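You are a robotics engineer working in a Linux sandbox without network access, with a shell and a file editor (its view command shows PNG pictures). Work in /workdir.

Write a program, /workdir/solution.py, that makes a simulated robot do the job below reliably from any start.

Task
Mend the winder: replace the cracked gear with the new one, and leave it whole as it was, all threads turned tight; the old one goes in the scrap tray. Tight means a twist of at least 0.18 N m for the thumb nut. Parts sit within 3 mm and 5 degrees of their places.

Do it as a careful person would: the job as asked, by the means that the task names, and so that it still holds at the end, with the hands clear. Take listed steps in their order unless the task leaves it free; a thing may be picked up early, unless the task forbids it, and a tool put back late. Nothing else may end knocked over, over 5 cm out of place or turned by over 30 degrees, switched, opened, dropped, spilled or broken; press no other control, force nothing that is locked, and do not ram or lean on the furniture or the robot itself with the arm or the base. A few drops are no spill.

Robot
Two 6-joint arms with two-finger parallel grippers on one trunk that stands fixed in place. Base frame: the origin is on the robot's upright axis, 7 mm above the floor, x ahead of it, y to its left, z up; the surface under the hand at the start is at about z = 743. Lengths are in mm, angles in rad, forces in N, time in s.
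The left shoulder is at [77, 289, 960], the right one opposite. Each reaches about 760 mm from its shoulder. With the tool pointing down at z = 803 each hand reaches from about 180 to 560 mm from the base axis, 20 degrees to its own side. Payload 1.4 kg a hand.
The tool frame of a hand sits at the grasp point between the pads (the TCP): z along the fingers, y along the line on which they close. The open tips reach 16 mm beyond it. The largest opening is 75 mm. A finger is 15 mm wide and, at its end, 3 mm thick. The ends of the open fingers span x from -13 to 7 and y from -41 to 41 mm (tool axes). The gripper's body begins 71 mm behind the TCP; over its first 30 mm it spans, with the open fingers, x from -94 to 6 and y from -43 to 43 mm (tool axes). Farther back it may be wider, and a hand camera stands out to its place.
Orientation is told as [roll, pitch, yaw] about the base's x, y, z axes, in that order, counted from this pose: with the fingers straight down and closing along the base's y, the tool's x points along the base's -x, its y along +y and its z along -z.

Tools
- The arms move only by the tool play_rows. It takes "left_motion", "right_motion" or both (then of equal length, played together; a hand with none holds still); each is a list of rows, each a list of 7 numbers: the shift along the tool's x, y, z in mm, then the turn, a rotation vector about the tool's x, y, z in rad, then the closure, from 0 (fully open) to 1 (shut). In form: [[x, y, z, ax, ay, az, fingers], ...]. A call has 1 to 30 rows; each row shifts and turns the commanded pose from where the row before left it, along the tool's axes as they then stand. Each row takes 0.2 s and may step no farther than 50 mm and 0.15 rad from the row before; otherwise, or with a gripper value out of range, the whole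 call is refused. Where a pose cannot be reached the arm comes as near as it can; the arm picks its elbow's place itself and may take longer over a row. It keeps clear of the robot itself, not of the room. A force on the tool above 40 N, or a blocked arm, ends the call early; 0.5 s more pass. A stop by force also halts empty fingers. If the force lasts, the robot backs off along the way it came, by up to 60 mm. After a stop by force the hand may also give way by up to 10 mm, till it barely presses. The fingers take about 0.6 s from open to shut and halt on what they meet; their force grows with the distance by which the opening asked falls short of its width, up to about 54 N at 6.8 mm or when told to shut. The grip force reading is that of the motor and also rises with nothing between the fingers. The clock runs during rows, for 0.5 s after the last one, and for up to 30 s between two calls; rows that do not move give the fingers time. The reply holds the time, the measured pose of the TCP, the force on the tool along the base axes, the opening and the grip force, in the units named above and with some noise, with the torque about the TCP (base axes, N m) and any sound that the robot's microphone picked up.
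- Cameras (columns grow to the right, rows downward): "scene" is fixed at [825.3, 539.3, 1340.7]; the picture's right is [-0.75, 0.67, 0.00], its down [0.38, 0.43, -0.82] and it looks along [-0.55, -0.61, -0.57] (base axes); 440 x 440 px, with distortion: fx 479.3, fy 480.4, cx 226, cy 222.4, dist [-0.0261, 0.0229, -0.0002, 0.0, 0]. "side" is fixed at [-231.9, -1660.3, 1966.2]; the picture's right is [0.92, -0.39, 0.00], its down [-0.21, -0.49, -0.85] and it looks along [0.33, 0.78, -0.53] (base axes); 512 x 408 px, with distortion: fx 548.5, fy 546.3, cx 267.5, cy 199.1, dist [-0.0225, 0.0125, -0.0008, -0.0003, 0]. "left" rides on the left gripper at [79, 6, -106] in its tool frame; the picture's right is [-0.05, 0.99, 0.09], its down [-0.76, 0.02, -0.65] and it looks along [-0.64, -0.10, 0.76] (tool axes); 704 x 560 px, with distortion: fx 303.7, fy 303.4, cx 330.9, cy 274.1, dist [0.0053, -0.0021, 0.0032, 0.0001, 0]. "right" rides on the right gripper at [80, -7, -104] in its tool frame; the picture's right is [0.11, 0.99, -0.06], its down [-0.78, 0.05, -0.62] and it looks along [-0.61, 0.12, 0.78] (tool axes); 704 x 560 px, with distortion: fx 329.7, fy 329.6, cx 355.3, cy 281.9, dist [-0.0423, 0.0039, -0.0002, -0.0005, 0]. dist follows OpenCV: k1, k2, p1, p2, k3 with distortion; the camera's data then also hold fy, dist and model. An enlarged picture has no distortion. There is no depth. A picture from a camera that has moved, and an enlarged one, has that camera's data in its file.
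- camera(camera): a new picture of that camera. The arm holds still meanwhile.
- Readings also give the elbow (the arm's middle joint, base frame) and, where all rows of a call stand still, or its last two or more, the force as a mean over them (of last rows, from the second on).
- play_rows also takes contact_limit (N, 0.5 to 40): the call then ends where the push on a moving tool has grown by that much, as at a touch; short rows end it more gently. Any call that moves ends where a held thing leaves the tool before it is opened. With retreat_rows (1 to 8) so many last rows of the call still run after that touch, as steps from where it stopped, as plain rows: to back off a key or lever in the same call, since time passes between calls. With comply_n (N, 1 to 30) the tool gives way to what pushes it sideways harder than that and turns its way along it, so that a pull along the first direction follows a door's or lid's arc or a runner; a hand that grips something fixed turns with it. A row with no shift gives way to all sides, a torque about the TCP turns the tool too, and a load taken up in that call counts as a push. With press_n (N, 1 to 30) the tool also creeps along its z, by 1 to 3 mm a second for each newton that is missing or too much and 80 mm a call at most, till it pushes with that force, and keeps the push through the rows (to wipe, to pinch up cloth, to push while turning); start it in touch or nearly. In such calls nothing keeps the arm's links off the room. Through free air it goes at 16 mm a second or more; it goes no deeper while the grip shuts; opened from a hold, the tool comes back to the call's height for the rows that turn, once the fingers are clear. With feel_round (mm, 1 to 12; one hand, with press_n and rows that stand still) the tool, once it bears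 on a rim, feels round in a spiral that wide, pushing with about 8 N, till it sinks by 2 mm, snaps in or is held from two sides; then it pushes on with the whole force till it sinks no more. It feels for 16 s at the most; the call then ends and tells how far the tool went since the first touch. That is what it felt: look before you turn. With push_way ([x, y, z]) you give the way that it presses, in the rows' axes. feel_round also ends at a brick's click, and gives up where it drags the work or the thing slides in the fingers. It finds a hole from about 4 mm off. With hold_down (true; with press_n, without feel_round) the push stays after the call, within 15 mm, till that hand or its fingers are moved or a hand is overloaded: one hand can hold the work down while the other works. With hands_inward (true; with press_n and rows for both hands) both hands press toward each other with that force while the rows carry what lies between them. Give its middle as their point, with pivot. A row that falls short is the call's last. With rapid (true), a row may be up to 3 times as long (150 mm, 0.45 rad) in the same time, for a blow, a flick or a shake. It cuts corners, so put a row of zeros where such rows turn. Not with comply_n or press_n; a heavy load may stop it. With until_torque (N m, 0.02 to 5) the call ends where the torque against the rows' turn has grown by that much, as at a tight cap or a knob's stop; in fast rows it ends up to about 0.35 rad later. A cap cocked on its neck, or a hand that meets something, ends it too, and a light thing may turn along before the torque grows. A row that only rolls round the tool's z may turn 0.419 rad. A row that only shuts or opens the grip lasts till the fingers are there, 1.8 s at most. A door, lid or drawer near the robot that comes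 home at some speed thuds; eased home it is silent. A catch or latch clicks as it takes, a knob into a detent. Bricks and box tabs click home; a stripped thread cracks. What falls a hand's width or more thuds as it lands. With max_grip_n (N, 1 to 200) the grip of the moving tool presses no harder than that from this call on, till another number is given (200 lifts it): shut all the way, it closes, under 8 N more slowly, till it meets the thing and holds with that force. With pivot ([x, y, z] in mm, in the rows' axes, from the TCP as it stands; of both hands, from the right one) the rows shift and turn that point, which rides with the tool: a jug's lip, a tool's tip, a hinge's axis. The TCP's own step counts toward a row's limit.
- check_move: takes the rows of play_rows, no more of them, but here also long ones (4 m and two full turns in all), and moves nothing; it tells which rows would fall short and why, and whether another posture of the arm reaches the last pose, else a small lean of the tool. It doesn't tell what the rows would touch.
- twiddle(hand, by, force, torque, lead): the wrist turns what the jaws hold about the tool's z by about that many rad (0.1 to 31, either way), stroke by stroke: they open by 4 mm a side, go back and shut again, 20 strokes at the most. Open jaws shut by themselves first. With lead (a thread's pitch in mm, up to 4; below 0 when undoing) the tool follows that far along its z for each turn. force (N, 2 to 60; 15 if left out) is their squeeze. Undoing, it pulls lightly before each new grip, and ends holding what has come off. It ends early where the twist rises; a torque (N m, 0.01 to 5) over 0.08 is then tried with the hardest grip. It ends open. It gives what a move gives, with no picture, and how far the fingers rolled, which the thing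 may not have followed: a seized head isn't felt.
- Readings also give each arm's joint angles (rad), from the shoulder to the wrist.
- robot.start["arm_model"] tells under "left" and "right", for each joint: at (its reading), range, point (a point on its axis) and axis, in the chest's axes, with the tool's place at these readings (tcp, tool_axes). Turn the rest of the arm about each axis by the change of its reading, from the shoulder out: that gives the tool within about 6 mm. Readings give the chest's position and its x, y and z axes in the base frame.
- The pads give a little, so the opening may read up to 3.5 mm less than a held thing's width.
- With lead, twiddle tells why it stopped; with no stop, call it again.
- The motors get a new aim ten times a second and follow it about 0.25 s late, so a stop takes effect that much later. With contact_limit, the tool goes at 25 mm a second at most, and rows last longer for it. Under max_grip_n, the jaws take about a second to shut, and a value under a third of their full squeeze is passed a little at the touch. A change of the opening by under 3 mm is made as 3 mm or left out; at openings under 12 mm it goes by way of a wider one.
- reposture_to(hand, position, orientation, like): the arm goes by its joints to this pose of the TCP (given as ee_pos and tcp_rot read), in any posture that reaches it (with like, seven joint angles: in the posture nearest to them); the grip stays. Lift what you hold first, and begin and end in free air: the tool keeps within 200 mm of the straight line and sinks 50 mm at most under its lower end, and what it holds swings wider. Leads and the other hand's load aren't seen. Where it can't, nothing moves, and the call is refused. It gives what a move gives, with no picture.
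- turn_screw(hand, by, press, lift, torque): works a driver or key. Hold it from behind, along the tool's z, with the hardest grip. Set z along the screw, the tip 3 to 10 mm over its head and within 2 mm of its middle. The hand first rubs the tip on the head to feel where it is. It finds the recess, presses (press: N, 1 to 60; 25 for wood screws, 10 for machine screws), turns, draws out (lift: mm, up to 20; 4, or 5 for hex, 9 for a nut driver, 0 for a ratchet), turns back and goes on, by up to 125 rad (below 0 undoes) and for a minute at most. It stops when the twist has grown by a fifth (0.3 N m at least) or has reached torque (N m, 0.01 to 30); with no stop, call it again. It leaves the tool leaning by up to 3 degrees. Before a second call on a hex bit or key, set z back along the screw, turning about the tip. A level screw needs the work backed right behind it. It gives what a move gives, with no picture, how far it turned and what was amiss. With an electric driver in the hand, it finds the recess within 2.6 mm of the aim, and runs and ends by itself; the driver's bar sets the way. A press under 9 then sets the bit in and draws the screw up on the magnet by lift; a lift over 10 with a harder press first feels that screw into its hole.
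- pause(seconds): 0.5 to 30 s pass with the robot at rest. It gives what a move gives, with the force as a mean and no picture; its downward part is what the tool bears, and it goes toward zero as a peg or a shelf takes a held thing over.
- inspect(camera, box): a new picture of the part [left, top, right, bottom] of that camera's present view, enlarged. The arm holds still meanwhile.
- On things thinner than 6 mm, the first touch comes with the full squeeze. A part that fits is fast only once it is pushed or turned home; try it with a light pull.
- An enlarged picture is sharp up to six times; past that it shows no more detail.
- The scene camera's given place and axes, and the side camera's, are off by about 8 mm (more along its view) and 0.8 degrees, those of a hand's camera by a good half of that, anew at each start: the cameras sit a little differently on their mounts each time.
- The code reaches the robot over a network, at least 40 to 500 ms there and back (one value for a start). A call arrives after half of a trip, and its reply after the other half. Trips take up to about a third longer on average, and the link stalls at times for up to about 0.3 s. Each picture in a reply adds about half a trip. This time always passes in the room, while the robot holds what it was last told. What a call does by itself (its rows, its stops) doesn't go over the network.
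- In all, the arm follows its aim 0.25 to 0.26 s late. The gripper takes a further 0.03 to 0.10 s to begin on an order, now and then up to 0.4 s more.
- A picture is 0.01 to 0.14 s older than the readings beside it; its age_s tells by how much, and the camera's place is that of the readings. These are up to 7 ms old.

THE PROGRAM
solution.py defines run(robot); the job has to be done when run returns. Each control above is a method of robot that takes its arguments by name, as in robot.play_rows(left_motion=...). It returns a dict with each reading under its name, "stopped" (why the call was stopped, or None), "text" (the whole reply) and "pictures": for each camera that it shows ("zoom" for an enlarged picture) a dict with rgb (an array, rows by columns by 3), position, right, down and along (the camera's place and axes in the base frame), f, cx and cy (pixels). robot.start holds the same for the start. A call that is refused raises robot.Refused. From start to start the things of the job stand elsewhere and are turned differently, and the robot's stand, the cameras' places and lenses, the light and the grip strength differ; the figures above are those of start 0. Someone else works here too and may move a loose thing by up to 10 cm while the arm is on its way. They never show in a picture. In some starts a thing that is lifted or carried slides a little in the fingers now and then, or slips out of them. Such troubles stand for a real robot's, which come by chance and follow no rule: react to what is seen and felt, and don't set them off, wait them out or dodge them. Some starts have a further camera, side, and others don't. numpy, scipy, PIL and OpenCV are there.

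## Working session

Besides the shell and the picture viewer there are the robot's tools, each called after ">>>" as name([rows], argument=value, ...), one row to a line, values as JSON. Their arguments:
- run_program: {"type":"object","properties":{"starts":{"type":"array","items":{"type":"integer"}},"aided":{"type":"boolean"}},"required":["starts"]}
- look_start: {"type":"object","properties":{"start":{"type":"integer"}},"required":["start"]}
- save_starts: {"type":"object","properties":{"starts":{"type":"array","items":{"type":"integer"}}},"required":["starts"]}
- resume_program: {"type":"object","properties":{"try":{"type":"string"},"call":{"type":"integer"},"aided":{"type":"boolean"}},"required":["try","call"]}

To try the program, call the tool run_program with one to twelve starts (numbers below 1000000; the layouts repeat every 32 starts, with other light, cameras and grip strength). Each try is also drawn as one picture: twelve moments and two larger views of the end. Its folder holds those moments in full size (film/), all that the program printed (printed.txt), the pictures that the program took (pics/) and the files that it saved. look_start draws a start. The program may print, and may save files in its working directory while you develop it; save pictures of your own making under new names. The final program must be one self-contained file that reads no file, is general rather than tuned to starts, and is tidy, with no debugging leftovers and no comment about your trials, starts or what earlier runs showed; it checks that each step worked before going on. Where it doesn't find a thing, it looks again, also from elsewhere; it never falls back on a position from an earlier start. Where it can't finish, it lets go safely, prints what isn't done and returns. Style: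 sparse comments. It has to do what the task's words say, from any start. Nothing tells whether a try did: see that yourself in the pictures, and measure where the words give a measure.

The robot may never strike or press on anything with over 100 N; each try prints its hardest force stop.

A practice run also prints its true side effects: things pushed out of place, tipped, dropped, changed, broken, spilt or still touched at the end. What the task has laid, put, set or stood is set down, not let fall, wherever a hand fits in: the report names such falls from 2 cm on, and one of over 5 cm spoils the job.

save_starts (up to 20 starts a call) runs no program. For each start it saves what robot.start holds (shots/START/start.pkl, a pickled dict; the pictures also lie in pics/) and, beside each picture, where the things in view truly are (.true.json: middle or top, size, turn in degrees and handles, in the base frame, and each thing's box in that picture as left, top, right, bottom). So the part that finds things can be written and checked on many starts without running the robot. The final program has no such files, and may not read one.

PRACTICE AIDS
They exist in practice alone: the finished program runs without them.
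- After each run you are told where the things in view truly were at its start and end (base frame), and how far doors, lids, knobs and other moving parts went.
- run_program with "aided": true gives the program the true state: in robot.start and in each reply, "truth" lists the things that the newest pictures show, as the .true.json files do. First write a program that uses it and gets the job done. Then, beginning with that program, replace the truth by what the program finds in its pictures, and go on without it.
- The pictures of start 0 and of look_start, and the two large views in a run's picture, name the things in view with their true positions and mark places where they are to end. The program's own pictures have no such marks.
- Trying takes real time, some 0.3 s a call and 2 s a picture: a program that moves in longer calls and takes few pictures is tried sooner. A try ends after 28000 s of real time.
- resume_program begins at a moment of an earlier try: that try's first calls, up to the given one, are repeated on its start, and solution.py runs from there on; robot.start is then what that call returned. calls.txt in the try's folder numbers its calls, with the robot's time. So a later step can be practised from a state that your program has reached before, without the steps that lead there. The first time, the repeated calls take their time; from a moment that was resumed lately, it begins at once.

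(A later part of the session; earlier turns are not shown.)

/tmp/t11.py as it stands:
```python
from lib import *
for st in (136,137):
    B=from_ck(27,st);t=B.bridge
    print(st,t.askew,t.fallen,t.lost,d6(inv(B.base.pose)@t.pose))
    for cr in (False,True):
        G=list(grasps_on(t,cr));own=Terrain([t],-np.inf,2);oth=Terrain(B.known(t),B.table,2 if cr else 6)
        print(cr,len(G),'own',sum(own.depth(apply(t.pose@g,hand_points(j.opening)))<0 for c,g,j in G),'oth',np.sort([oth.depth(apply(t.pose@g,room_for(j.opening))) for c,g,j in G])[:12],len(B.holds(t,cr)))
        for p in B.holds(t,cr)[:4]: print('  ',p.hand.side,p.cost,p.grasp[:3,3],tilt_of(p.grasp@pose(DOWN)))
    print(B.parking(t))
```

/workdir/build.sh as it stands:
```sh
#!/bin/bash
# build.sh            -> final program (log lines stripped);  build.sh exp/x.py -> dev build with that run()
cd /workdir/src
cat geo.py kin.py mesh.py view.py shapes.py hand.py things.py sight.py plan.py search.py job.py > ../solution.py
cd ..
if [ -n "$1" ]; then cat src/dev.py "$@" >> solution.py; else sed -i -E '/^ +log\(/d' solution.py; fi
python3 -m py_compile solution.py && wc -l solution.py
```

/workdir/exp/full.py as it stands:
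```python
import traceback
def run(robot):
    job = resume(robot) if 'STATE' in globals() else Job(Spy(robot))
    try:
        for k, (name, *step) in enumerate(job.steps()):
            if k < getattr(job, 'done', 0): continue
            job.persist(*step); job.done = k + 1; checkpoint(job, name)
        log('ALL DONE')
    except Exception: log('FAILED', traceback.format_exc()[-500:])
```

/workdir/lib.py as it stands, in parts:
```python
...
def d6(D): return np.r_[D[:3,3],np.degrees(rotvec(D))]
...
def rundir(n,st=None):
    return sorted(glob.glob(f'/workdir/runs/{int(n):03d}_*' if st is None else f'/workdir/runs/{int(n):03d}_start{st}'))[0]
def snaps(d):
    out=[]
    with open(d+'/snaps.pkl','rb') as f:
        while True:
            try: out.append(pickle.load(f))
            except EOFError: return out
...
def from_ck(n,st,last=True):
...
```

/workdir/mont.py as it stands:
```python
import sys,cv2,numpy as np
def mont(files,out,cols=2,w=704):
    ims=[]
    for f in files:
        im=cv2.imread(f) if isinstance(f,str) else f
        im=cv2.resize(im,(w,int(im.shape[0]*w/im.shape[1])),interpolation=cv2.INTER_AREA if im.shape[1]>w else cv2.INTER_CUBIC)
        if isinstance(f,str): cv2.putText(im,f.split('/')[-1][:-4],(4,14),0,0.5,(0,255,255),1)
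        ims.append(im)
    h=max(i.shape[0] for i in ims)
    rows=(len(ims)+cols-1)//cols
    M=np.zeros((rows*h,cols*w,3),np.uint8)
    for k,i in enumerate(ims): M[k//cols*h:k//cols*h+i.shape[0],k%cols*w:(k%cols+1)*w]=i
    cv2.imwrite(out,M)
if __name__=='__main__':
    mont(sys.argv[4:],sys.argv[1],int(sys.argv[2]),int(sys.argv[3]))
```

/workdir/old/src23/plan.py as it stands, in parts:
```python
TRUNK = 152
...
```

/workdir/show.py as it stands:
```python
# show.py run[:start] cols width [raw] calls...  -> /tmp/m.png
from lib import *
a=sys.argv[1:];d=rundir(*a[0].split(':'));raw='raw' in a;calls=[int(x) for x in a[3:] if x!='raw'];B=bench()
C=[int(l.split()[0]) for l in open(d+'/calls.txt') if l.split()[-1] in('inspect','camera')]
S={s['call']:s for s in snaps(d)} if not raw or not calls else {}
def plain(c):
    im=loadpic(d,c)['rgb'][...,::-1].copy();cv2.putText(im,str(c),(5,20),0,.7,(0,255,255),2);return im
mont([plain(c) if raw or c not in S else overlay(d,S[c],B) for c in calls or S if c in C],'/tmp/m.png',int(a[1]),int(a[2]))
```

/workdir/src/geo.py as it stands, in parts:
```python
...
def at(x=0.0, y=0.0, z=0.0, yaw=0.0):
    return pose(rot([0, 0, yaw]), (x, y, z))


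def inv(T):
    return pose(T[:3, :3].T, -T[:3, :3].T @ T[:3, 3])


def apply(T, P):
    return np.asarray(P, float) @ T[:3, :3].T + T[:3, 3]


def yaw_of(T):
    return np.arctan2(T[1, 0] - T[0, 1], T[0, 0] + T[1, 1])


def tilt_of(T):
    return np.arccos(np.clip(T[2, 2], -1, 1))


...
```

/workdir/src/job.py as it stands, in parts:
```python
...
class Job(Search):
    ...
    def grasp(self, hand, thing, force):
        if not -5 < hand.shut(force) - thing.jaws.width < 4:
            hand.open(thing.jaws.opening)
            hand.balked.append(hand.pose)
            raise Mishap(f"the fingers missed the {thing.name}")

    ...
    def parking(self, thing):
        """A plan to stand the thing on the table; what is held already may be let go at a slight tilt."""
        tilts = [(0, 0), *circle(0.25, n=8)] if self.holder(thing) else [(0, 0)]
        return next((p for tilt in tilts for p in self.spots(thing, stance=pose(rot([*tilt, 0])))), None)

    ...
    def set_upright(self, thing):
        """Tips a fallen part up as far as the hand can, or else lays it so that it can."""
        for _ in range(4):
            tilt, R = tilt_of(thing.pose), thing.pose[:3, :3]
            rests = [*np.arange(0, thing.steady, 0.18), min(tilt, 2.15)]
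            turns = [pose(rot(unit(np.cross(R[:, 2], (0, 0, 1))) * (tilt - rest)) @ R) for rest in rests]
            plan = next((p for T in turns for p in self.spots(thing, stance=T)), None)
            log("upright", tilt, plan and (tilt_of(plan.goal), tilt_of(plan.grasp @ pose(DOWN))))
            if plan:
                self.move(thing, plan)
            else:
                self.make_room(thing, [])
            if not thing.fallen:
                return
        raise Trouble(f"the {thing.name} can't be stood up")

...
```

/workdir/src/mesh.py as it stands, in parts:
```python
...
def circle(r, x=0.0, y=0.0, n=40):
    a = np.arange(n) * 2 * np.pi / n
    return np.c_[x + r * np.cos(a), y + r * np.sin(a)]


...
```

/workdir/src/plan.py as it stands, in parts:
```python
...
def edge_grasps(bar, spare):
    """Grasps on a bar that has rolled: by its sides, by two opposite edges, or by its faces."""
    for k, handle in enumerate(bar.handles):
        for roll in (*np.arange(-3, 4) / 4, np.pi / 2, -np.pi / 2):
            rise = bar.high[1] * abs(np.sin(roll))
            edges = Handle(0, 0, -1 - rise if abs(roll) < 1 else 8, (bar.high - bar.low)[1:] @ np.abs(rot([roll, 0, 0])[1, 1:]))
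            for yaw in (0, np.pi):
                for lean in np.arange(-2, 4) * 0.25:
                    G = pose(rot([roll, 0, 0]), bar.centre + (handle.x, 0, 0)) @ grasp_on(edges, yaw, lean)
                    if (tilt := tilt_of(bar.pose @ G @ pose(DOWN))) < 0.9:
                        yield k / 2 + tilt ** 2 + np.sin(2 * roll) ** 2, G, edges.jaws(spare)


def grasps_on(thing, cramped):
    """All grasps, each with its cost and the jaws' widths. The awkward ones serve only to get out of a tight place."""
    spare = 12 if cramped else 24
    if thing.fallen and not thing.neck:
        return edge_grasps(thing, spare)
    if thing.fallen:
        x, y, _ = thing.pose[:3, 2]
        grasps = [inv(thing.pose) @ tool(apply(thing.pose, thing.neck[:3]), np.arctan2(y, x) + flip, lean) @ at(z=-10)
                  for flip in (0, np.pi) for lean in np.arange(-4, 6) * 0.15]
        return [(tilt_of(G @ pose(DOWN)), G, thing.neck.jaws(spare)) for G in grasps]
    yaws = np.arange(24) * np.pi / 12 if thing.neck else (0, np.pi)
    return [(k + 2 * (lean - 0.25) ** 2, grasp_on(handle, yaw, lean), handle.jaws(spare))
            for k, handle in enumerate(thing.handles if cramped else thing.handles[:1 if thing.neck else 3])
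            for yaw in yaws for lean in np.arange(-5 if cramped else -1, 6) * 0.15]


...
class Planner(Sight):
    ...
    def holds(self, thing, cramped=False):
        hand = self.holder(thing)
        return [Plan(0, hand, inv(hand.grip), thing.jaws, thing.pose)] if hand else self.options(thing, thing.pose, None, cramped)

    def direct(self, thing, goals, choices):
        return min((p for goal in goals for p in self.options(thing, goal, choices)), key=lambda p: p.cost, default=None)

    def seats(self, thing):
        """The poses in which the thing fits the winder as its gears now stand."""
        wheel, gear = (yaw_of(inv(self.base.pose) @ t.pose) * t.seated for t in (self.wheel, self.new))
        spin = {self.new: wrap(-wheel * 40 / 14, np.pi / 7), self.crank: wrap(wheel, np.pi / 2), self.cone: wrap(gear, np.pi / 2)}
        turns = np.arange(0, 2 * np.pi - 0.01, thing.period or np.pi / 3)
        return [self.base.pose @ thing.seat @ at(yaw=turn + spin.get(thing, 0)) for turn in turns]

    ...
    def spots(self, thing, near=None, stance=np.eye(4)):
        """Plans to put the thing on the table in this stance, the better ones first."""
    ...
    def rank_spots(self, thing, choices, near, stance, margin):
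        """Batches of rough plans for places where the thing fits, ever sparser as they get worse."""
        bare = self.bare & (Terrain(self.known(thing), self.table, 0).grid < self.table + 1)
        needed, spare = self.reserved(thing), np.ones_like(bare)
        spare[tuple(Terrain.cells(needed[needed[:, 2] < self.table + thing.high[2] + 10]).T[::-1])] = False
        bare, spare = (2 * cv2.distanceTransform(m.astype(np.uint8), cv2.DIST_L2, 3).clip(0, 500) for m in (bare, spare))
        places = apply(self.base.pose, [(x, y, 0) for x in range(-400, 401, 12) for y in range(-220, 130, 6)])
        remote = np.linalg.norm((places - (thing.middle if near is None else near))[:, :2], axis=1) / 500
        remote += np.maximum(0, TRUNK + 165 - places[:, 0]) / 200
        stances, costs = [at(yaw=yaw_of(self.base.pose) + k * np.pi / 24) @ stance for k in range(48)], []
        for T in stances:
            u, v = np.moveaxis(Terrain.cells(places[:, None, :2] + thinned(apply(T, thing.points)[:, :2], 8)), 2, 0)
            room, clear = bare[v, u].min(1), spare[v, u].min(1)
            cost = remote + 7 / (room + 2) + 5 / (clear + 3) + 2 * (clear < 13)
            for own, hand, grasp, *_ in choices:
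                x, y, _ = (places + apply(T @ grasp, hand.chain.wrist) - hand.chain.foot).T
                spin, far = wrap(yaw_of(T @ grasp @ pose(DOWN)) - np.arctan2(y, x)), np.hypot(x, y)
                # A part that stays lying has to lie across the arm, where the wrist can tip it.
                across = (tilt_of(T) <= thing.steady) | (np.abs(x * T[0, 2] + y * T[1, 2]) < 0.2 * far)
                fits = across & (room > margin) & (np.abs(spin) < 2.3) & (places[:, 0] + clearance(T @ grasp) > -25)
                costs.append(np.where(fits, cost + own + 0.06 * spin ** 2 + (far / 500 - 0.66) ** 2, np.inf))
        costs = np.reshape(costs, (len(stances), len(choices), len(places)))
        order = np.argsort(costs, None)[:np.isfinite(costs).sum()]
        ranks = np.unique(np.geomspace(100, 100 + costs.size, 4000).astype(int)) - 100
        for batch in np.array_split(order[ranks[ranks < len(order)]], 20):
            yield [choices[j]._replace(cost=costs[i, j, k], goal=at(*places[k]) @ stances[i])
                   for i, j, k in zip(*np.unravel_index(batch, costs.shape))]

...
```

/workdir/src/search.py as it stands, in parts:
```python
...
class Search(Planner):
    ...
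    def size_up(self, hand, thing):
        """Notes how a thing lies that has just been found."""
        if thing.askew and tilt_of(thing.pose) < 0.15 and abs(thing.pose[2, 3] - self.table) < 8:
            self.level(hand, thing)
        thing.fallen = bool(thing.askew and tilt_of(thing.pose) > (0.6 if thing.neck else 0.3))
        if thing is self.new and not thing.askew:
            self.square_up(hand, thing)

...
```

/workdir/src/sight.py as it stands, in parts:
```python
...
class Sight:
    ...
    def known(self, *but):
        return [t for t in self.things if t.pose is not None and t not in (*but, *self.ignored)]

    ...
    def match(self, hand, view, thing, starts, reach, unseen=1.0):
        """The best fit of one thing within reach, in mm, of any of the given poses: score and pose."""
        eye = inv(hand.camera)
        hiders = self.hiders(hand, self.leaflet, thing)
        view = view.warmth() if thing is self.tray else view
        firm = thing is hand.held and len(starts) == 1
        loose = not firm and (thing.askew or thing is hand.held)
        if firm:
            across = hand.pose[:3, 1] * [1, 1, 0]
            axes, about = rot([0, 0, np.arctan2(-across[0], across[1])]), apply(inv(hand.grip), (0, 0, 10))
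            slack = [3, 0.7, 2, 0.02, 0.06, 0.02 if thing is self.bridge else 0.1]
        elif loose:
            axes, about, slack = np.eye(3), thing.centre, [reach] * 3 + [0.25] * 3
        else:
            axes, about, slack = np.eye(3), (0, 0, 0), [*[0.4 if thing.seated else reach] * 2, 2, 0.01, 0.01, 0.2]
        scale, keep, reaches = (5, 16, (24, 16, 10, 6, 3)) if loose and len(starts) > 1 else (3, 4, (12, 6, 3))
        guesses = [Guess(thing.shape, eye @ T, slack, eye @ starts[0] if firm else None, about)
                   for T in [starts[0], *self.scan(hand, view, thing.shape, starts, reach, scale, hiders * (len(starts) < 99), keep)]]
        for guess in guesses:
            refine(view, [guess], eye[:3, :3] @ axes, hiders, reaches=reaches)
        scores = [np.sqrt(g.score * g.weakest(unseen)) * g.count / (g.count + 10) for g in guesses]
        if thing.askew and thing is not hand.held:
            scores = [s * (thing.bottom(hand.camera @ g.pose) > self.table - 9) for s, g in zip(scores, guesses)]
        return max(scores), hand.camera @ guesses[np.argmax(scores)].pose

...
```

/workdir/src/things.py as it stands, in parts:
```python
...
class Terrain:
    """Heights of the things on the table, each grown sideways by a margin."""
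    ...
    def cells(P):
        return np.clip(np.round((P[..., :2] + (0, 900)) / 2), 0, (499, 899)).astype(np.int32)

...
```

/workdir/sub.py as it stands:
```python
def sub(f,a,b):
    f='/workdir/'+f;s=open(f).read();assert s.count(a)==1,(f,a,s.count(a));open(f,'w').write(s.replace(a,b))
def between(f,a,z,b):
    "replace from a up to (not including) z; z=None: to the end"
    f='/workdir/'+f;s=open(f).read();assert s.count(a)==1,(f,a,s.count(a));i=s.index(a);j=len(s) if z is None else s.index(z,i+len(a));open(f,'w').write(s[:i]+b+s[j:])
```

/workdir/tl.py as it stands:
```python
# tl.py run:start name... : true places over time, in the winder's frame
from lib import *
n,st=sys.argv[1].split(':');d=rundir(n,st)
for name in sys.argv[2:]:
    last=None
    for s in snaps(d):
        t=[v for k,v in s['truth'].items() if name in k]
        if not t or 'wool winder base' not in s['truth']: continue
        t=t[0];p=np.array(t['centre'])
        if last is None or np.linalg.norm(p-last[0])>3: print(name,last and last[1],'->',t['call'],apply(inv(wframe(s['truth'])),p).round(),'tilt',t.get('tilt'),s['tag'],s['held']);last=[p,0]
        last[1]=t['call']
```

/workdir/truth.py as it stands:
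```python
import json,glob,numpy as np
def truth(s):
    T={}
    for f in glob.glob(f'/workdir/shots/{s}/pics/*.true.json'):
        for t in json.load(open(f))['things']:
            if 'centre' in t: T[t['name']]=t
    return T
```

```bash
cd /workdir && ./py tl.py 27:129 crank | head -20; sed -n '/^\[199\]/,$p' runs/027_start129/log.txt | grep -v "TEXT" | cut -c1-210 | head -60
```

```text
crank None -> 8 [-27.  -1.  62.] tilt 0 winder None
crank 66 -> 69 [-26.   2.  96.] tilt 1 crank crank
crank 69 -> 71 [ -65. -115.   40.] tilt 0 crank crank
crank 71 -> 73 [ -63. -116.   20.] tilt 1 crank crank
crank 198 -> 205 [ -76. -155.   20.] tilt 0 winder None
crank 265 -> 267 [ 314.  -83. -738.] tilt 109 bridge None
[199] DEV DROP bridge
[202] MISHAP the bridge slipped from the fingers
[205] LOOK right winder True W 0.69 [0.7 -0.6 -0.6 0.8 -0.2 -0.3] [0. 0. 0.] y0.0 t0.0 TRUE [451 -223 744] y-68 t0
[208] recognise bridge 0.74 False [-86.4 -87.9 -1.9] y0.3 t0.7 TRUE [-87 -88 0] y0 t0
[209] LOOK right bridge True M 0.75 [0.7 0.5 -1.9 -0.2 0.1 0. ] [-86.4 -87.9 -1.9] y0.4 t0.2 TRUE [-87 -88 0] y0 t0
[209] REC bridge True [-60. -0. 10.] 740
[209] CHECKPOINT cycle 0 take_off 740 514.7
[209] CYCLE 0 refit
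[212] LOOK right new gear True M 0.66 [0.7 2.9 0.7 -0.3 0.2 0. ] [162.7 37. 1.4] y-15.8 t0.2 TRUE [166 37 0] y-16 t0
[214] LOOK right bridge True M 0.75 [-0.4 0.2 0.3 -0.1 0.1 -0. ] [-86.7 -88.1 -1.7] y0.4 t0.4 TRUE [-87 -88 0] y0 t0
[215] LOOK right thumb nut True M 0.58 [-15.3 -7.1 -1.6 -0.1 0.4 -3.7] [-149.5 -122. -3.1] y-71.7 t0.8 TRUE [-149 -122 0] y159 t0
[216] LOOK right crank False M 0.05 [6.3 -11.1 -0.4 -0.3 -0.2 -0.5] [-64.7 -115.3 -0.1] y-75.0 t0.7 TRUE [-76 -155 0] y-165 t0
[218] LOOK right crank False M 0.05 [5.8 -12.1 -0.7 -0.3 -0.3 -1.3] [-64.7 -115.3 -0.1] y-75.0 t0.7 TRUE [-76 -155 0] y-165 t0
[218] MISHAP the crank isn't where it was
[220] LOOK right winder True W 0.68 [0.1 1.5 0.1 0.7 0. -0.1] [0. 0. 0.] y0.0 t0.0 TRUE [451 -223 744] y-68 t0
[221] LOOK right crank False M 0.07 [6.5 -10. -1. -0.3 -0.2 -1.4] [-64.7 -115.3 -0.1] y-75.0 t0.7 TRUE [-76 -155 0] y-165 t0
[224] recognise crank 0.68 False [-76.8 -154.6 -0.3] y-165.0 t0.2 TRUE [-76 -155 0] y-165 t0
[224] REC crank True [-120. -131. 0.] M 0.68 774
[227] LOOK right new gear True M 0.63 [0.9 2.7 0.7 -0.4 0.2 0. ] [162.8 37.1 1.4] y-15.8 t0.2 TRUE [166 37 0] y-16 t0
[229] LOOK right bridge True M 0.81 [-0.6 0.6 0.3 -0.1 0.1 0.1] [-87.2 -88.1 -1.6] y0.4 t0.3 TRUE [-87 -88 0] y0 t0
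[230] LOOK right thumb nut True M 0.59 [-15.4 -6.7 -1.5 -0. 0.4 -0.3] [-149.9 -122. -3. ] y-68.3 t0.7 TRUE [-149 -122 0] y159 t0
[231] LOOK right crank True M 0.70 [-0.3 -1.1 0.3 -0.2 -0.1 0.3] [-76. -155.4 0. ] y-164.8 t0.4 TRUE [-76 -155 0] y-165 t0
[233] LOOK right cone True M 0.61 [0.9 5.8 -1. -0.2 0.3 -0.1] [279.9 -13.7 0.2] y-37.3 t0.6 TRUE [283 -15 0] y-38 t0
[236] LOOK right bridge True M 0.85 [2.2 -1.7 1.2 -0.5 -0.3 -0.3] [-84. -86.5 -0.7] y0.1 t0.8 TRUE [-87 -88 0] y0 t0
[236] reach miss [-2.46 3.38 30.34 0.21 0.72 0.33]
[238] LOOK right bridge True M 0.80 [-0.4 1. 0.3 0. -0.2 0.1] [-85. -86.4 -0.4] y0.2 t0.8 TRUE [-87 -88 0] y0 t0
[238] reach miss [0.71 1.96 1.45 -0.38 0.64 0.17]
[240] LOOK right bridge True M 0.79 [-0.1 0.1 0.2 0.2 -0.2 0.1] [-85.2 -86.5 -0.2] y0.3 t0.8 TRUE [-87 -88 0] y0 t0
[240] reach miss [1.35 0.54 1.13 -0.58 0.5 -0.36]
[242] lift 0 [-2.01 -2.83 -1.58 -0.09 -0.06 -0. ]
[243] LOOK right bridge True M 0.83 [-0.3 -0.1 0.2 -0. 0.1 -0.8] [-87.1 -83.6 19.5] y-0.6 t0.5 TRUE [-89 -85 19] y0 t0
[244] SLIP 598.3
[244] MISHAP the bridge slipped from the fingers
[248] LOOK right winder True W 0.62 [-0.1 1.7 -0.4 0.8 0. 0.1] [0. 0. 0.] y0.0 t0.0 TRUE [451 -223 744] y-68 t0
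[251] recognise bridge 0.87 False [-97.6 -80.7 8.1] y-0.7 t32.7 TRUE [-97 -84 0] y-1 t29
[251] REC bridge True [-89. -81. 10.] M 0.29 869
[251] upright 0.5704081773231797 (np.float64(5.16191365590357e-08), np.float64(0.2500000000000002))
[255] LOOK left scrap tray True M 0.87 [0.1 -0.3 -0.1 0.1 -0.2 -0.2] [-339.4 -17.9 -1.8] y-169.2 t0.6 TRUE [-339 -19 0] y11 t0
[256] LOOK left thumb nut True M 0.59 [-15. -6.1 -1.3 1.2 -0.2 5.8] [-150.3 -121.4 -2.8] y-62.2 t0.7 TRUE [-149 -122 0] y159 t0
[257] LOOK right crank True M 0.66 [0.3 -1.7 -1.6 0.1 0.1 0.1] [-75.2 -155. -1.9] y-165.0 t0.1 TRUE [-76 -155 0] y-165 t0
[261] LOOK right bridge True M 0.86 [2.6 2. 0.3 1.1 -1.2 0.3] [-98.4 -77.5 8.5] y-0.6 t34.2 TRUE [-97 -84 0] y-1 t29
[261] reach miss [-2.56 -2.17 53.65 -0.99 1.28 -0.28]
[263] LOOK right bridge True M 0.79 [1. 0.6 -0.8 -1.1 0.9 -0.8] [-98.6 -76.4 7.6] y-1.2 t33.0 TRUE [-97 -84 0] y-1 t29
[263] reach miss [-3.36 -1.09 4.75 1.85 -0.97 1.81]
[265] LOOK right bridge True M 0.77 [4. 11. 0.6 1.2 -5.8 -1.6] [-107.1 -68.4 8.3] y-2.6 t38.9 TRUE [-109 -77 0] y-2 t38
[265] reach miss [7.34 -4.07 12.81 1.77 2.45 3.17]
[267] LOOK right bridge True M 0.77 [-1.5 1.5 2.6 -0.1 2.8 0.2] [-109. -69.1 10.9] y-2.6 t36.3 TRUE [-109 -77 0] y-2 t38
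[267] reach miss [-4.71 -1.91 3.07 1.47 -3.01 0.06]
[269] LOOK right bridge True M 0.47 [3.1 2.3 -1. -0.2 -2.7 -1.6] [-109.9 -65.4 9.9] y-3.9 t38.7 TRUE [-122 -73 0] y-3 t42
[269] reach miss [5.47 9.31 14.82 3.58 -0.41 3.79]
[271] LOOK right bridge True W 0.54 [-5.3 -2.1 0.6 0. 0.3 0.1] M 0.44 [-2. -0.3 0.4 0.8 -1.8 -0.7] [-110.5 -67.3 10.3] y-4.7 t40.7 TRUE [-134 -72 0] y-4 t45
[271] reach miss [4.74 11.35 14.44 3.01 -1.14 3.1 ]
[272] MISHAP the fingers don't get round the bridge
[272] upright 0.7095997301325485 (np.float64(0.18000000000001654), np.float64(0.5542400501541012))
[278] LOOK left scrap tray True M 0.88 [0.2 -0.1 -0.1 -0.1 -0.1 0. ] [-339.5 -17.8 -1.8] y-169.0 t0.5 TRUE [-340 -21 0] y11 t0
[279] LOOK left thumb nut True M 0.61 [-13.9 -6.9 -1.4 1. -0.1 -3.2] [-149.1 -120.7 -2.9] y-71.2 t0.5 TRUE [-149 -124 0] y159 t0
[280] LOOK right crank False M 0.07 [7.1 1.4 0.6 0.2 -0.1 -2.4] [-76.8 -154.6 -0.3] y-165.0 t0.2 TRUE [314 -84 -761] y42 t109
[283] LOOK right crank False M 0.07 [-15.7 0.2 -0.8 -0. 0. 0.6] [-76.8 -154.6 -0.3] y-165.0 t0.2 TRUE [314 -84 -761] y42 t109
[283] MISHAP the crank isn't where it was
[285] LOOK right winder True W 0.62 [-1.7 0.6 -0.2 0.6 0.1 0.3] [0. 0. 0.] y0.0 t0.0 TRUE [453 -223 744] y-68 t0
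```

```bash
cd /workdir; sed -n '/^\[21[0-9]\]/,/^\[226\]/p' runs/027_start131/log.txt | grep -v "TEXT" | cut -c1-210 | head -20; ./py show.py 27:131 3 560 raw 219 226 227 2>&1 | tail -3; grep -E "^(21[5-9]|22[0-8]) " runs/027_start131/calls.txt
```

```text
[210] LOOK right crank True M 0.62 [0.1 -0.2 -0.5 0.2 -0. -0.2] [174.4 2.9 -0.4] y-14.8 t0.2 TRUE [173 3 0] y-15 t0
[212] LOOK right bridge True W 0.75 [1.6 -0.3 0.7 0.1 0.7 -0.1] M 0.80 [-0.5 -0.2 -0.2 -0. -0.2 -0. ] [0. 0. 33.] y0.0 t0.0 TRUE [0 0 33] y0 t0
[212] reach miss [1.48 -0.07 29.16 0.01 0.08 -0.2 ]
[214] LOOK right bridge True W 0.71 [1.6 -1.8 -0.4 0.1 0.4 -0.2] M 0.75 [-0.4 -0.1 -0.1 0. -0.2 -0. ] [0. 0. 33.] y0.0 t0.0 TRUE [0 0 33] y0 t0
[214] reach miss [0.44 -2.33 -1.58 -0.05 0.24 -0.07]
[216] LOOK right bridge True W 0.71 [0.2 -0.1 0. 0. 0.3 -0. ] M 0.76 [-0.3 -0.1 -0.1 0.1 -0.2 -0. ] [0. 0. 33.] y0.0 t0.0 TRUE [0 0 33] y0 t0
[216] reach miss [-0.53 -1.27 -0.8 -0.07 0.19 -0.01]
[218] lift 0 [-0.59 -0.59 -0.74 -0.09 0.05 -0.07]
[219] LOOK right bridge True W 0.66 [-0.6 -0.8 -0.4 0. 0.2 -0.1] M 0.70 [-0.2 -0.2 -0.4 0. -0.2 -0.1] [0.4 -0.2 71.1] y-0.1 t0.2 TRUE [0 0 71] y0 t0
[220] DEV DROP bridge
[223] MISHAP the bridge slipped from the fingers
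[226] LOOK right winder True W 0.65 [0.4 -2.3 0.1 0.1 -0.2 -0.2] [0. 0. 0.] y0.0 t0.0 TRUE [509 -54 758] y-72 t0
215 574.0 s play_rows
216 574.2 s inspect
217 576.6 s play_rows
218 580.1 s play_rows
219 580.4 s inspect
220 583.0 s play_rows
221 584.3 s play_rows
222 585.8 s play_rows
223 588.9 s play_rows
224 591.3 s play_rows
225 596.1 s play_rows
226 596.3 s inspect
227 596.8 s inspect
228 609.0 s camera
```

```bash
cd /workdir && cat > /tmp/t12.py <<'E'
from lib import *
d=rundir(27,131)
for s in snaps(d):
    if 219<=s['call']<=227:
        tr=s['truth'];b=tr['wool winder base'];W=at(*b['centre'][:2],b['foot_top_z'][0],np.radians(b['yaw']))
        print(s['call'],s['side'],{k:(apply(inv(W),v['centre']).round().tolist(),v['call']) for k,v in tr.items() if k in('gear bridge','crank','winding cone','thumb nut','new gear')})
B=from_ck(27,131,219);p=B.parking(B.bridge);print(d6(inv(B.base.pose)@p.goal),d6(B.base.pose),p.goal[:3,3])
im=np.dstack([B.top*100+B.bare*100]*3).astype(np.uint8)
for t in B.known():
    for u in Terrain.cells(apply(t.pose,t.points)): im[u[1],u[0]]=(0,0,255)
for u in Terrain.cells(apply(p.goal,B.bridge.points)): im[u[1],u[0]]=(0,255,0)
cv2.imwrite('/tmp/m.png',cv2.resize(im[150:700,50:450].transpose(1,0,2)[::-1,::-1],None,fx=1.5,fy=1.5))
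E
./py /tmp/t12.py | head
```

```text
219 right {'new gear': ([265.0, 23.0, 17.0], 219), 'gear bridge': ([0.0, 0.0, 75.0], 219), 'crank': ([173.0, 3.0, 20.0], 219), 'winding cone': ([-214.0, -26.0, 44.0], 219), 'thumb nut': ([-161.0, 83.0, 10.0], 219)}
226 right {'new gear': ([265.0, 23.0, 17.0], 226), 'gear bridge': ([116.0, -557.0, -746.0], 226), 'crank': ([173.0, 3.0, 20.0], 226), 'winding cone': ([-214.0, -26.0, 44.0], 226), 'thumb nut': ([-161.0, 83.0, 10.0], 226)}
227 right {'new gear': ([265.0, 23.0, 17.0], 227), 'gear bridge': ([116.0, -557.0, -746.0], 227), 'crank': ([173.0, 3.0, 20.0], 227), 'winding cone': ([-214.0, -26.0, 44.0], 227), 'thumb nut': ([-161.0, 83.0, 10.0], 227)}
[ 320.   -58.     0.    -0.    -0.  -172.5] [517.58 -48.59 755.88   0.     0.   -71.33] [ 565.05 -370.32  755.88]
```

View /tmp/m.png

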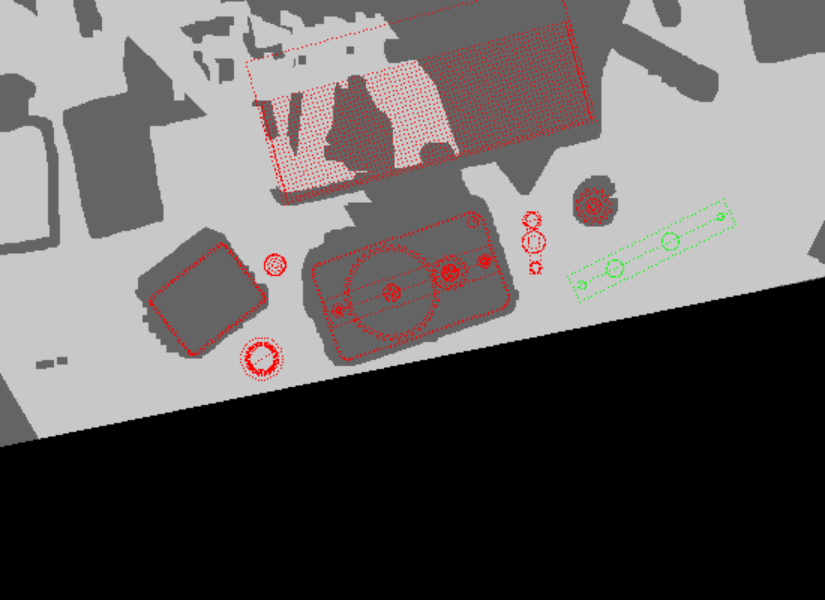

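```bash
cd /workdir && cat > /tmp/e.py <<'E'
from sub import *
sub('src/plan.py','''        bare, spare = (2 * cv2.distanceTransform(m.astype(np.uint8), cv2.DIST_L2, 3).clip(0, 500) for m in (bare, spare))
''','''        bare, spare, inland = (2 * cv2.distanceTransform(m.astype(np.uint8), cv2.DIST_L2, 3).clip(0, 500)
                               for m in (bare, spare, self.top))
''')
sub('src/plan.py','''        remote += np.maximum(0, TRUNK + 165 - places[:, 0]) / 200
''','''        remote += np.maximum(TRUNK + 165 - places[:, 0], 90 - inland[tuple(Terrain.cells(places).T[::-1])]).clip(0) / 200
''')
sub('src/plan.py','''            cost = remote + 7 / (room + 2) + 5 / (clear + 3) + 2 * (clear < 13)
''','''            swing = abs(yaw_of(T @ inv(thing.pose))) * thing.large
            cost = remote + swing / 4 + 7 / (room + 2) + 5 / (clear + 3) + 2 * (clear < 13)
''')
sub('src/plan.py','if thing.fallen and not thing.neck:','if thing.askew and not thing.neck:')
sub('src/plan.py','-1 - rise if abs(roll) < 1','-max(3, 1 + rise) if abs(roll) < 1')
sub('src/sight.py','slack = [3, 0.7, 2, 0.02, 0.06,','slack = [3, 0.7, 2, 0.1 if thing.askew else 0.02, 0.06,')
E
./py /tmp/e.py; ./py /tmp/t11.py | cut -c1-200 | head -40; ./py /tmp/t12.py | tail -1
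```

```text
136 True False True [ 42.25  35.85  27.65 -11.05   5.56  -2.48]
False 483 own 274 oth [-9.58 -9.5  -9.24 -7.34 -7.21 -7.02 -6.35 -4.45 -3.7  -3.53 -3.17 -2.23] 8
   right 1.0091474515636085 [-25.34  -2.74  14.72] 0.351691722604507
   right 1.2580763015917482 [-22.53  -2.67  14.45] 0.5542400501541012
   left 1.3339580608367765 [-37.47  -2.67  14.45] 0.5542400501541012
   left 1.5686992530966457 [-39.33  -2.35  13.19] 0.7827987771337831
True 483 own 93 oth [-13.32 -12.28 -12.16 -11.96  -6.76  -6.64  -6.59  -6.44  -5.77  -5.59  -5.58  -4.4 ] 10
   right 1.0066315992991595 [-25.34  -2.74  14.72] 0.351691722604507
   right 1.257518538039594 [-22.53  -2.67  14.45] 0.5542400501541012
   left 1.293642676758962 [-37.47  -2.67  14.45] 0.5542400501541012
   left 1.5656998527213148 [-39.33  -2.35  13.19] 0.7827987771337831
Plan(cost=np.float64(4.8062941843405085), hand=<lib.Hand object at 0x7f9c8f0e7d90>, grasp=array([[ 0.97, -0.  , -0.25, 94.66],
       [-0.  , -1.  ,  0.  , -0.  ],
       [-0.25,  0.  , -0.97, 17.76],
       [ 0.  ,  0.  ,  0.  ,  1.  ]]), jaws=Jaws(width=np.float64(38.0), opening=np.float64(62.0)), goal=array([[  -0.83,    0.56,    0.  ,  475.2 ],
       [  -0.56,   -0.83,    0.  , -371.95],
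       [   0.  ,    0.  ,    1.  ,  749.5 ],
       [   0.  ,    0.  ,    0.  ,    1.  ]]))
137 True False True [ 31.63  41.2   26.88 -11.51   5.27  -6.29]
False 476 own 281 oth [-11.86 -10.95 -10.83  -7.69  -6.36  -6.25  -5.5   -5.46  -3.27  -3.23  -3.1   -2.52] 7
   left 3.061493736022201 [-94.66  -2.74  14.72] 0.351691722604507
   left 3.2091285899033024 [-90.78  -2.87  15.22] 0.351691722604507
   left 3.2431526960749455 [-90.    -2.55  13.98] 0.2500000000000002
   left 3.2442646896825575 [-97.47  -2.67  14.45] 0.5542400501541012
True 476 own 82 oth [-10.64  -9.88  -9.73  -9.61  -8.91  -8.23  -8.12  -7.47  -7.37  -7.2   -6.55  -5.94] 19
   left 1.1981565362709943 [-34.66  -2.74  14.72] 0.351691722604507
   left 1.2158294562101721 [-37.47  -2.67  14.45] 0.5542400501541012
   left 1.3047153834166982 [-30.78  -2.87  15.22] 0.351691722604507
   left 1.4368243489381622 [-33.08  -2.92  15.43] 0.5542400501541012
None
[308.  -82.    0.    0.    0.   -7.5] [517.58 -48.59 755.88   0.     0.   -71.33] [ 538.47 -366.64  755.88]
```

```bash
cd /workdir && cat >> lib.py <<'E'
def plan_map(B,extra=()):
    im=np.dstack([B.top*100+B.bare*100]*3).astype(np.uint8)
    for t in B.known():
        for u in Terrain.cells(apply(t.pose,t.points)): im[u[1],u[0]]=(0,0,255)
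    for P in extra:
        for u in Terrain.cells(P): im[u[1],u[0]]=(0,255,0)
    for h in B.hands: cv2.circle(im,tuple(int(x) for x in Terrain.cells(h.chain.foot)),5,(255,0,0),-1)
    return np.ascontiguousarray(im[100:800,0:450].transpose(1,0,2)[::-1,::-1])
E
cat > /tmp/t12.py <<'E'
from lib import *
ims=[]
for st in (136,137):
    B=from_ck(27,st);t=B.bridge;p=B.parking(t)
    for cr in (0,1):
        q=B.direct(t,B.seats(t),B.holds(t,cr));print(st,cr,q and (q.cost,q.hand.side,q.grasp[:3,3]))
    was=t.pose;t.pose=B.seats(t)[0];t.askew=False;t.seated=True;p0=B.parking(t);t.pose=was;print(p0.hand.side,p0.cost,p0.grasp[:3,3])
    ims.append(plan_map(B,[apply(x.goal,t.points) for x in (p,p0) if x]))
mont(ims,'/tmp/m.png',2,700)
E
./py /tmp/t12.py | head
```

```text
136 0 None
136 1 (np.float64(3.607417732775059), 'left', array([-97.47,  -2.67,  14.45]))
right 1.6394096804386624 [ 5.54 -0.   17.79]
137 0 (np.float64(3.5329936115330125), 'left', array([-97.47,  -2.67,  14.45]))
137 1 (np.float64(3.530255966521082), 'left', array([-97.47,  -2.67,  14.45]))
right 1.6267154392833727 [ 5.54 -0.   17.79]
```

View /tmp/m.png

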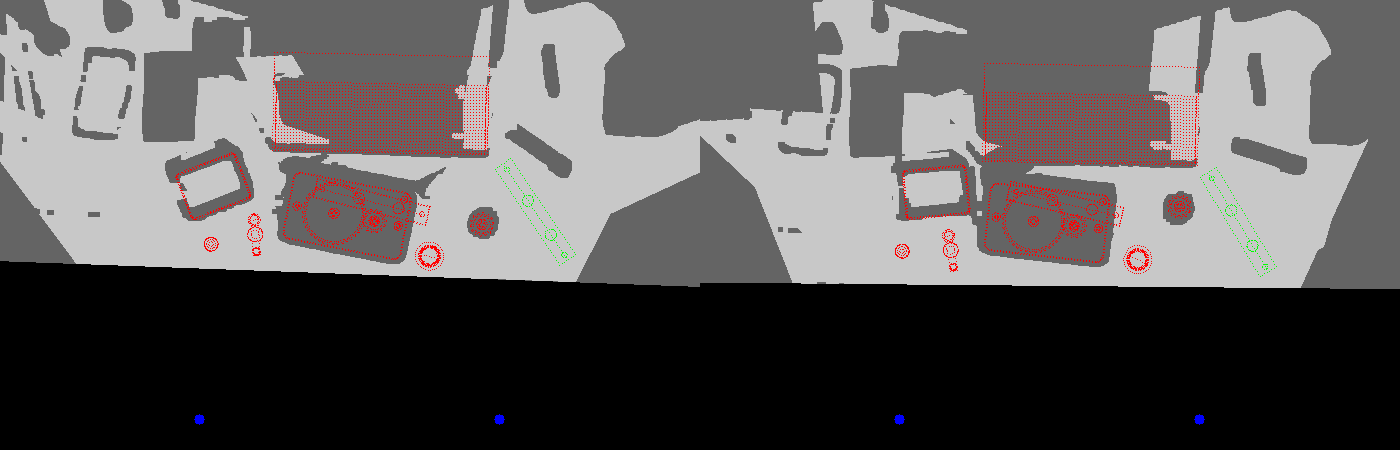

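```bash
cd /workdir && cat > /tmp/e.py <<'E'
from sub import *
sub('src/job.py','rests = [*np.arange(0, thing.steady, 0.18), min(tilt, 2.15)]','rests = [*np.arange(0, min(tilt, thing.steady), 0.18), min(tilt, 2.15)]')
sub('src/job.py','''            plan = next((p for T in turns for p in self.spots(thing, stance=T)), None)
''','''            plans = [p for T in turns for p in islice(self.spots(thing, stance=T), 1)]
            plan = min(plans, key=lambda p: p.cost + 8 * tilt_of(p.goal), default=None)
''')
sub('src/search.py','(0.6 if thing.neck else 0.3)','(0.6 if thing.neck else 0.1)')
E
./py /tmp/e.py; cat > /tmp/t12.py <<'E'
from lib import *
ims=[]
for st,c in ((136,True),(137,True),(129,251),(134,236),(132,241),(140,231)):
    B=from_ck(27,st,c);t=B.bridge;t.fallen=True;t0=time.time()
    def mv(th,p):
        print(st,th.name,p.hand.side,round(p.cost,2),p.grasp[:3,3],d6(inv(B.base.pose)@p.goal),tilt_of(p.goal),time.time()-t0);th.pose=p.goal;th.fallen=False
    B.move=mv
    try: B.set_upright(t)
    except Trouble as e: print(st,e)
E
./py /tmp/t12.py | head -20
```

```text
136 bridge right 2.36 [-25.34  -2.74  14.72] [356.    74.    11.99  -7.18   7.75 -43.41] 0.17999999999999794 8.18482494354248
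137 bridge left 4.98 [-94.66  -2.74  14.72] [-400.    -46.     10.76  -10.66   -1.11   54.65] 0.1799999999999992 6.1420533657073975
129 bridge right 5.01 [-82.53   2.67  14.45] [-208.    -52.      3.78    6.57  -10.25 -112.23] 0.18000000000000416 11.940520524978638
134 bridge left 2.0 [ 0.  0. 17.] [ -64.   -106.      0.      0.     -0.    176.48] 0.0 19.232210397720337
132 bridge right 3.17 [-64.66   0.    17.76] [284.   -58.     0.     0.     0.    13.61] 0.0 5.175065994262695
140 bridge right 4.36 [-60.   0.  17.] [368.   -58.     0.    -0.     0.     3.48] 0.0 5.550348997116089
```

```bash
cd /workdir && grep -E "pull|LOOK . *.* thumb nut|stroke" runs/027_start141/log.txt | sed -E 's/W .*\] (\[[^]]*\] y)/\1/' | cut -c1-150 | tail -32; grep -h "pull" runs/026*/log.txt runs/027*/log.txt | cut -c1-100 | head -60 | awk '{print $5}' | tr '\n' ' '; diff old/src26/job.py src/job.py | sed -n '/comes_off/,+12p' | head -50
```

```text
[121] LOOK left thumb nut True [-102. -0. 42.2] y0.0 t0.0 TRUE [-102 2 43] y9 t0
[126] LOOK left thumb nut True [-102. -0. 42.7] y0.0 t0.0 TRUE [-102 2 44] y-168 t0
[128] LOOK left thumb nut True [-102. -0. 42.5] y0.0 t0.0 TRUE [-102 2 44] y-168 t0
[130] LOOK left thumb nut True [-102. -0. 42.8] y0.0 t0.0 TRUE [-102 2 44] y-168 t0
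[135] LOOK left thumb nut True [-102. -0. 43.3] y0.0 t0.0 TRUE [-102 2 45] y15 t0
[137] LOOK left thumb nut True [-102. -0. 43.1] y0.0 t0.0 TRUE [-102 2 45] y15 t0
[142] LOOK left thumb nut True [-102. -0. 43.8] y0.0 t0.0 TRUE [-102 2 45] y-164 t0
[144] LOOK left thumb nut True [-102. -0. 43.8] y0.0 t0.0 TRUE [-102 2 45] y-164 t0
[149] LOOK left thumb nut True [-102. -0. 44.6] y0.0 t0.0 TRUE [-102 2 46] y17 t0
[151] LOOK left thumb nut True [-102. -0. 44.5] y0.0 t0.0 TRUE [-102 2 46] y17 t0
[156] LOOK left thumb nut True [-102. -0. 45.2] y0.0 t0.0 TRUE [-102 2 47] y-161 t0
[158] LOOK left thumb nut True [-102. -0. 45.2] y0.0 t0.0 TRUE [-102 2 47] y-161 t0
[163] LOOK left thumb nut True [-102. -0. 45.7] y0.0 t0.0 TRUE [-102 2 47] y20 t0
[168] LOOK left thumb nut True [-102. -0. 46.4] y0.0 t0.0 TRUE [-103 1 48] y-160 t0
[170] LOOK left thumb nut True [-102. -0. 46.3] y0.0 t0.0 TRUE [-103 1 48] y-160 t0
[175] LOOK left thumb nut True [-102. -0. 46.7] y0.0 t0.0 TRUE [-102 1 48] y22 t0
[177] LOOK left thumb nut True [-102. -0. 46.5] y0.0 t0.0 TRUE [-102 1 48] y22 t0
[182] LOOK left thumb nut True [-102. -0. 46.7] y0.0 t0.0 TRUE [-102 0 48] y-154 t0
[184] LOOK left thumb nut True [-102. -0. 46.4] y0.0 t0.0 TRUE [-102 0 48] y-154 t0
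[189] LOOK left thumb nut True [-102. -0. 46.4] y0.0 t0.0 TRUE [-102 0 48] y28 t0
[194] LOOK left thumb nut True [-102. -0. 46.8] y0.0 t0.0 TRUE [-102 0 48] y-149 t0
[196] LOOK left thumb nut True [-102. -0. 46.5] y0.0 t0.0 TRUE [-102 0 48] y-149 t0
[201] LOOK left thumb nut True [-102. -0. 46.6] y0.0 t0.0 TRUE [-102 0 48] y34 t0
[206] LOOK left thumb nut True [-102. -0. 46.8] y0.0 t0.0 TRUE [-102 -1 48] y-141 t0
[208] LOOK left thumb nut True [-102. -0. 46.3] y0.0 t0.0 TRUE [-102 -1 48] y-141 t0
[213] LOOK left thumb nut True [-102. -0. 46.4] y0.0 t0.0 TRUE [-102 0 48] y41 t0
[218] LOOK left thumb nut True [-102. -0. 46.7] y0.0 t0.0 TRUE [-102 -1 48] y-135 t0
[220] LOOK left thumb nut True [-102. -0. 46.4] y0.0 t0.0 TRUE [-102 -1 48] y-135 t0
[225] LOOK left thumb nut True [-102. -0. 46.7] y0.0 t0.0 TRUE [-102 -1 48] y48 t0
[227] LOOK left thumb nut True [-102. -0. 46.5] y0.0 t0.0 TRUE [-102 -1 48] y48 t0
[232] LOOK left thumb nut True [-102. -0. 46.7] y0.0 t0.0 TRUE [-102 -1 48] y-128 t0
[234] LOOK left thumb nut True [-102. -0. 46.5] y0.0 t0.0 TRUE [-102 -1 48] y-128 t0
3.86 10.01 9.91 1.32 9.55 0.49 7.64 1.57 0.49 6.67 10.06 10.96 8.72 1.22 0.93 5.65 11.58 6.32 7.8 10.14 8.73 7.3 0.68 9.78 0.51 11.9 8.68 0.55 7.51 7.53 0.56 10.95 8.01 <             if self.nut_height() > 6.3 and self.comes_off(hand):
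<                 hand.held, nut.seated = nut, False
<                 hand.glide(at(z=14) @ hand.pose, 4)
<                 return self.watch(hand, nut)
---
>             nut.pose = on_stud = nut.pose @ at(z=rise)
>             if max(risen, self.nut_height()) > 6.5:
>                 self.take(hand, nut)
>                 try:
>                     nut.seated = not self.comes_off(hand)
>                 except Mishap:
>                     nut.seated = self.nut_height() < 11
>                 if not nut.seated:
```

```bash
cd /workdir && cat exp/drop.py; grep -h -B6 "SLIP" runs/02[1-7]*/log.txt | grep -E "SLIP|LOOK|lift" | grep -B1 SLIP | grep -v "^--" | sed -E 's/W .*\] (\[[^]]*\] y)/\1/' | cut -c1-150 | head -40
```

```text
SALT, CHANCE = 0, 0.4
_take, _follow = Job.take, Hand.follow
def take(self, hand, thing):
    first = hand.held is not thing
    _take(self, hand, thing)
    if 'rng' not in ST: ST['rng'] = np.random.default_rng(int(abs(self.base.pose[:3, 3]).sum() * 100) + SALT)
    if first and not thing.askew and ST.get('last') is not thing and ST['rng'].random() < CHANCE: ST['drop'] = ST['rng'].uniform(20, 150)
    elif first: ST.pop('drop', 0)
    ST['last'] = thing
def follow(self, poses, *a, **k):
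    if self.held and 'drop' in ST:
        d = np.cumsum(np.linalg.norm(np.diff([T[:3, 3] for T in [self.pose, *poses]], axis=0), axis=1))
        if d[-1] > ST['drop']:
            n = int(np.searchsorted(d, ST.pop('drop'))) + 1
            _follow(self, poses[:n], *a, **k); log('DEV DROP', self.held.name)
            self.open(self.reading('width') + 8); self.play([self.q + self.bias] * 4); self.shut(40); poses = poses[n - 1:]
        else: ST['drop'] -= d[-1]
    return _follow(self, poses, *a, **k)
Job.take, Hand.follow = take, follow
[355] LOOK right thumb nut True [-102. 0. 41.4] y0.0 t0.0 TRUE [-103 -1 41] y158 t0
[357] SLIP 1046.7
[193] LOOK right bridge True [0. 0. 33.] y0.0 t0.0 TRUE [0 0 33] y0 t0
[195] SLIP 452.4
[607] LOOK right cone True M 0.63 [0.4 0.3 0.4 0. 0.1 -0.5] [267.3 -38.3 27.3] y-172.4 t1.3 TRUE [268 -42 27] y7 t1
[612] SLIP 1518.7
[222] LOOK right bridge True [0.1 -1.7 68.3] y-0.1 t0.2 TRUE [1 -1 69] y0 t0
[223] SLIP 606.4
[462] LOOK left thumb nut True [-102. 0. 41.] y0.0 t0.0 TRUE [-102 0 41] y136 t0
[464] SLIP 1233.7
[219] LOOK left bridge True [-4.8 -3. 64.1] y-0.1 t1.4 TRUE [-4 -3 62] y0 t1
[220] SLIP 588.9
[49] LOOK right cone True [55.1 0.2 68.1] y-1.7 t1.2 TRUE [56 1 68] y0 t1
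[50] SLIP 97.0
[243] LOOK right bridge True M 0.83 [-0.3 -0.1 0.2 -0. 0.1 -0.8] [-87.1 -83.6 19.5] y-0.6 t0.5 TRUE [-89 -85 19] y0 t0
[244] SLIP 598.3
```

```bash
cd /workdir && sed -i 's/^SALT, CHANCE = .*/SALT, CHANCE = 0, 0.25/' exp/drop.py && sed -i "s/ST\['rng'\].random() < CHANCE/ST['rng'].random() < (0.5 if thing is self.bridge else CHANCE)/" exp/drop.py && export OMP_NUM_THREADS=1 OPENBLAS_NUM_THREADS=1 && (timeout 500 ./py exp/mc.py x 0 8 0 > /tmp/o0 2>&1 & timeout 500 ./py exp/mc.py x 8 16 0 > /tmp/o1 2>&1; wait); cut -c1-150 /tmp/o0 /tmp/o1 | head -24; ./build.sh exp/drop.py exp/full.py; cp -r src old/src28
```

```text
0 s1 | cone r26 | crank r17 | stroke r 3.2 | bridg r9 | crack r17 | new g r17 | bridg r9 | thumb r17 | stroke r 3.2 | crank r17 | cone r26 t13
1 s10 | cone l26 | crank l17 | stroke l 3.2 | bridg r9 | crack r17 | new g r17 | bridg r9 | thumb l17 | stroke l 3.2 | crank l17 | cone l26 t16
2 s11 | cone r17 | crank l17 | stroke l 3.2 | bridg r17 | crack l17 | new g r17 | bridg r17 | thumb l17 | stroke l 3.2 | crank l17 | cone r17 t14
3 s13 | cone r17 | crank r17 | stroke r 3.2 | bridg r9 | crack r17 | new g r17 | bridg r9 | thumb r26 | stroke r 3.2 | crank r17 | cone r17 t15
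4 s13 | cone l34 | crank r17 | stroke l 3.2 | bridg r9 | crack r17 | new g r17 | bridg r9 | thumb l17 | stroke l 3.2 | crank r17 | cone l34 t16
5 s15 | cone r17 | crank r17 | stroke r 3.2 | bridg l34 | crack l43 | new g r17 | bridg l34 | thumb r17 | stroke r 3.2 | crank r17 | cone r17 t16
6 s2 | cone r17 | crank l17 | stroke l 3.2 | bridg r26 | crack l17 | new g r17 | bridg r26 | thumb l17 | stroke l 3.2 | crank l17 | cone r17 t15
7 s4 | cone r17 | crank r17 | stroke l 3.2 | bridg r9 | crack r17 | new g r34 | bridg r9 | thumb l9 | stroke l 3.2 | crank r17 | cone r17 t15
8 s5 | cone r17 | crank l26 | stroke l 2.6 | bridg r17 | crack l26 | new g r17 | bridg r17 | thumb l26 | stroke l 2.6 | crank l26 | cone r17 t13
9 s6 | cone r26 | crank l17 | stroke l 3.2 | bridg l0 | crack l17 | new g r26 | bridg l9 | thumb l9 | stroke l 3.2 | crank l17 | cone r26 t13
10 s8 | cone r17 | crank l17 | stroke l 3.2 | bridg r17 | crack l17 | new g r17 | bridg r9 | thumb l17 | stroke l 3.2 | crank l17 | cone r17 t15
11 s9 | cone r26 | crank l17 | stroke l 3.2 | bridg l9 | crack l17 | new g r17 | bridg l9 | thumb l17 | stroke l 3.2 | crank l17 | cone r26 t15
12 s3 | cone r26 | crank l26 | stroke l 3.2 | bridg l26 | crack l34 | new g r26 | bridg l26 | thumb l17 | stroke l 3.2 | crank l26 | cone r26 t13
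13 s0 | cone r17 | crank r17 | stroke r 3.2 | bridg r9 | crack r34 | new g r17 | bridg r9 | thumb r26 | stroke r 3.2 | crank r26 | cone r17 t14
14 s7 | cone r17 | crank r17 | stroke r 3.2 | bridg r26 | crack r17 | new g r26 | bridg r17 | thumb r17 | stroke r 3.2 | crank r17 | cone r17 t15
15 s14 | cone r17 | crank l17 | stroke l 3.2 | bridg r9 | crack l26 | new g r17 | bridg r9 | thumb r17 | stroke l 3.2 | crank l17 | cone r17 t16
2012 solution.py
```

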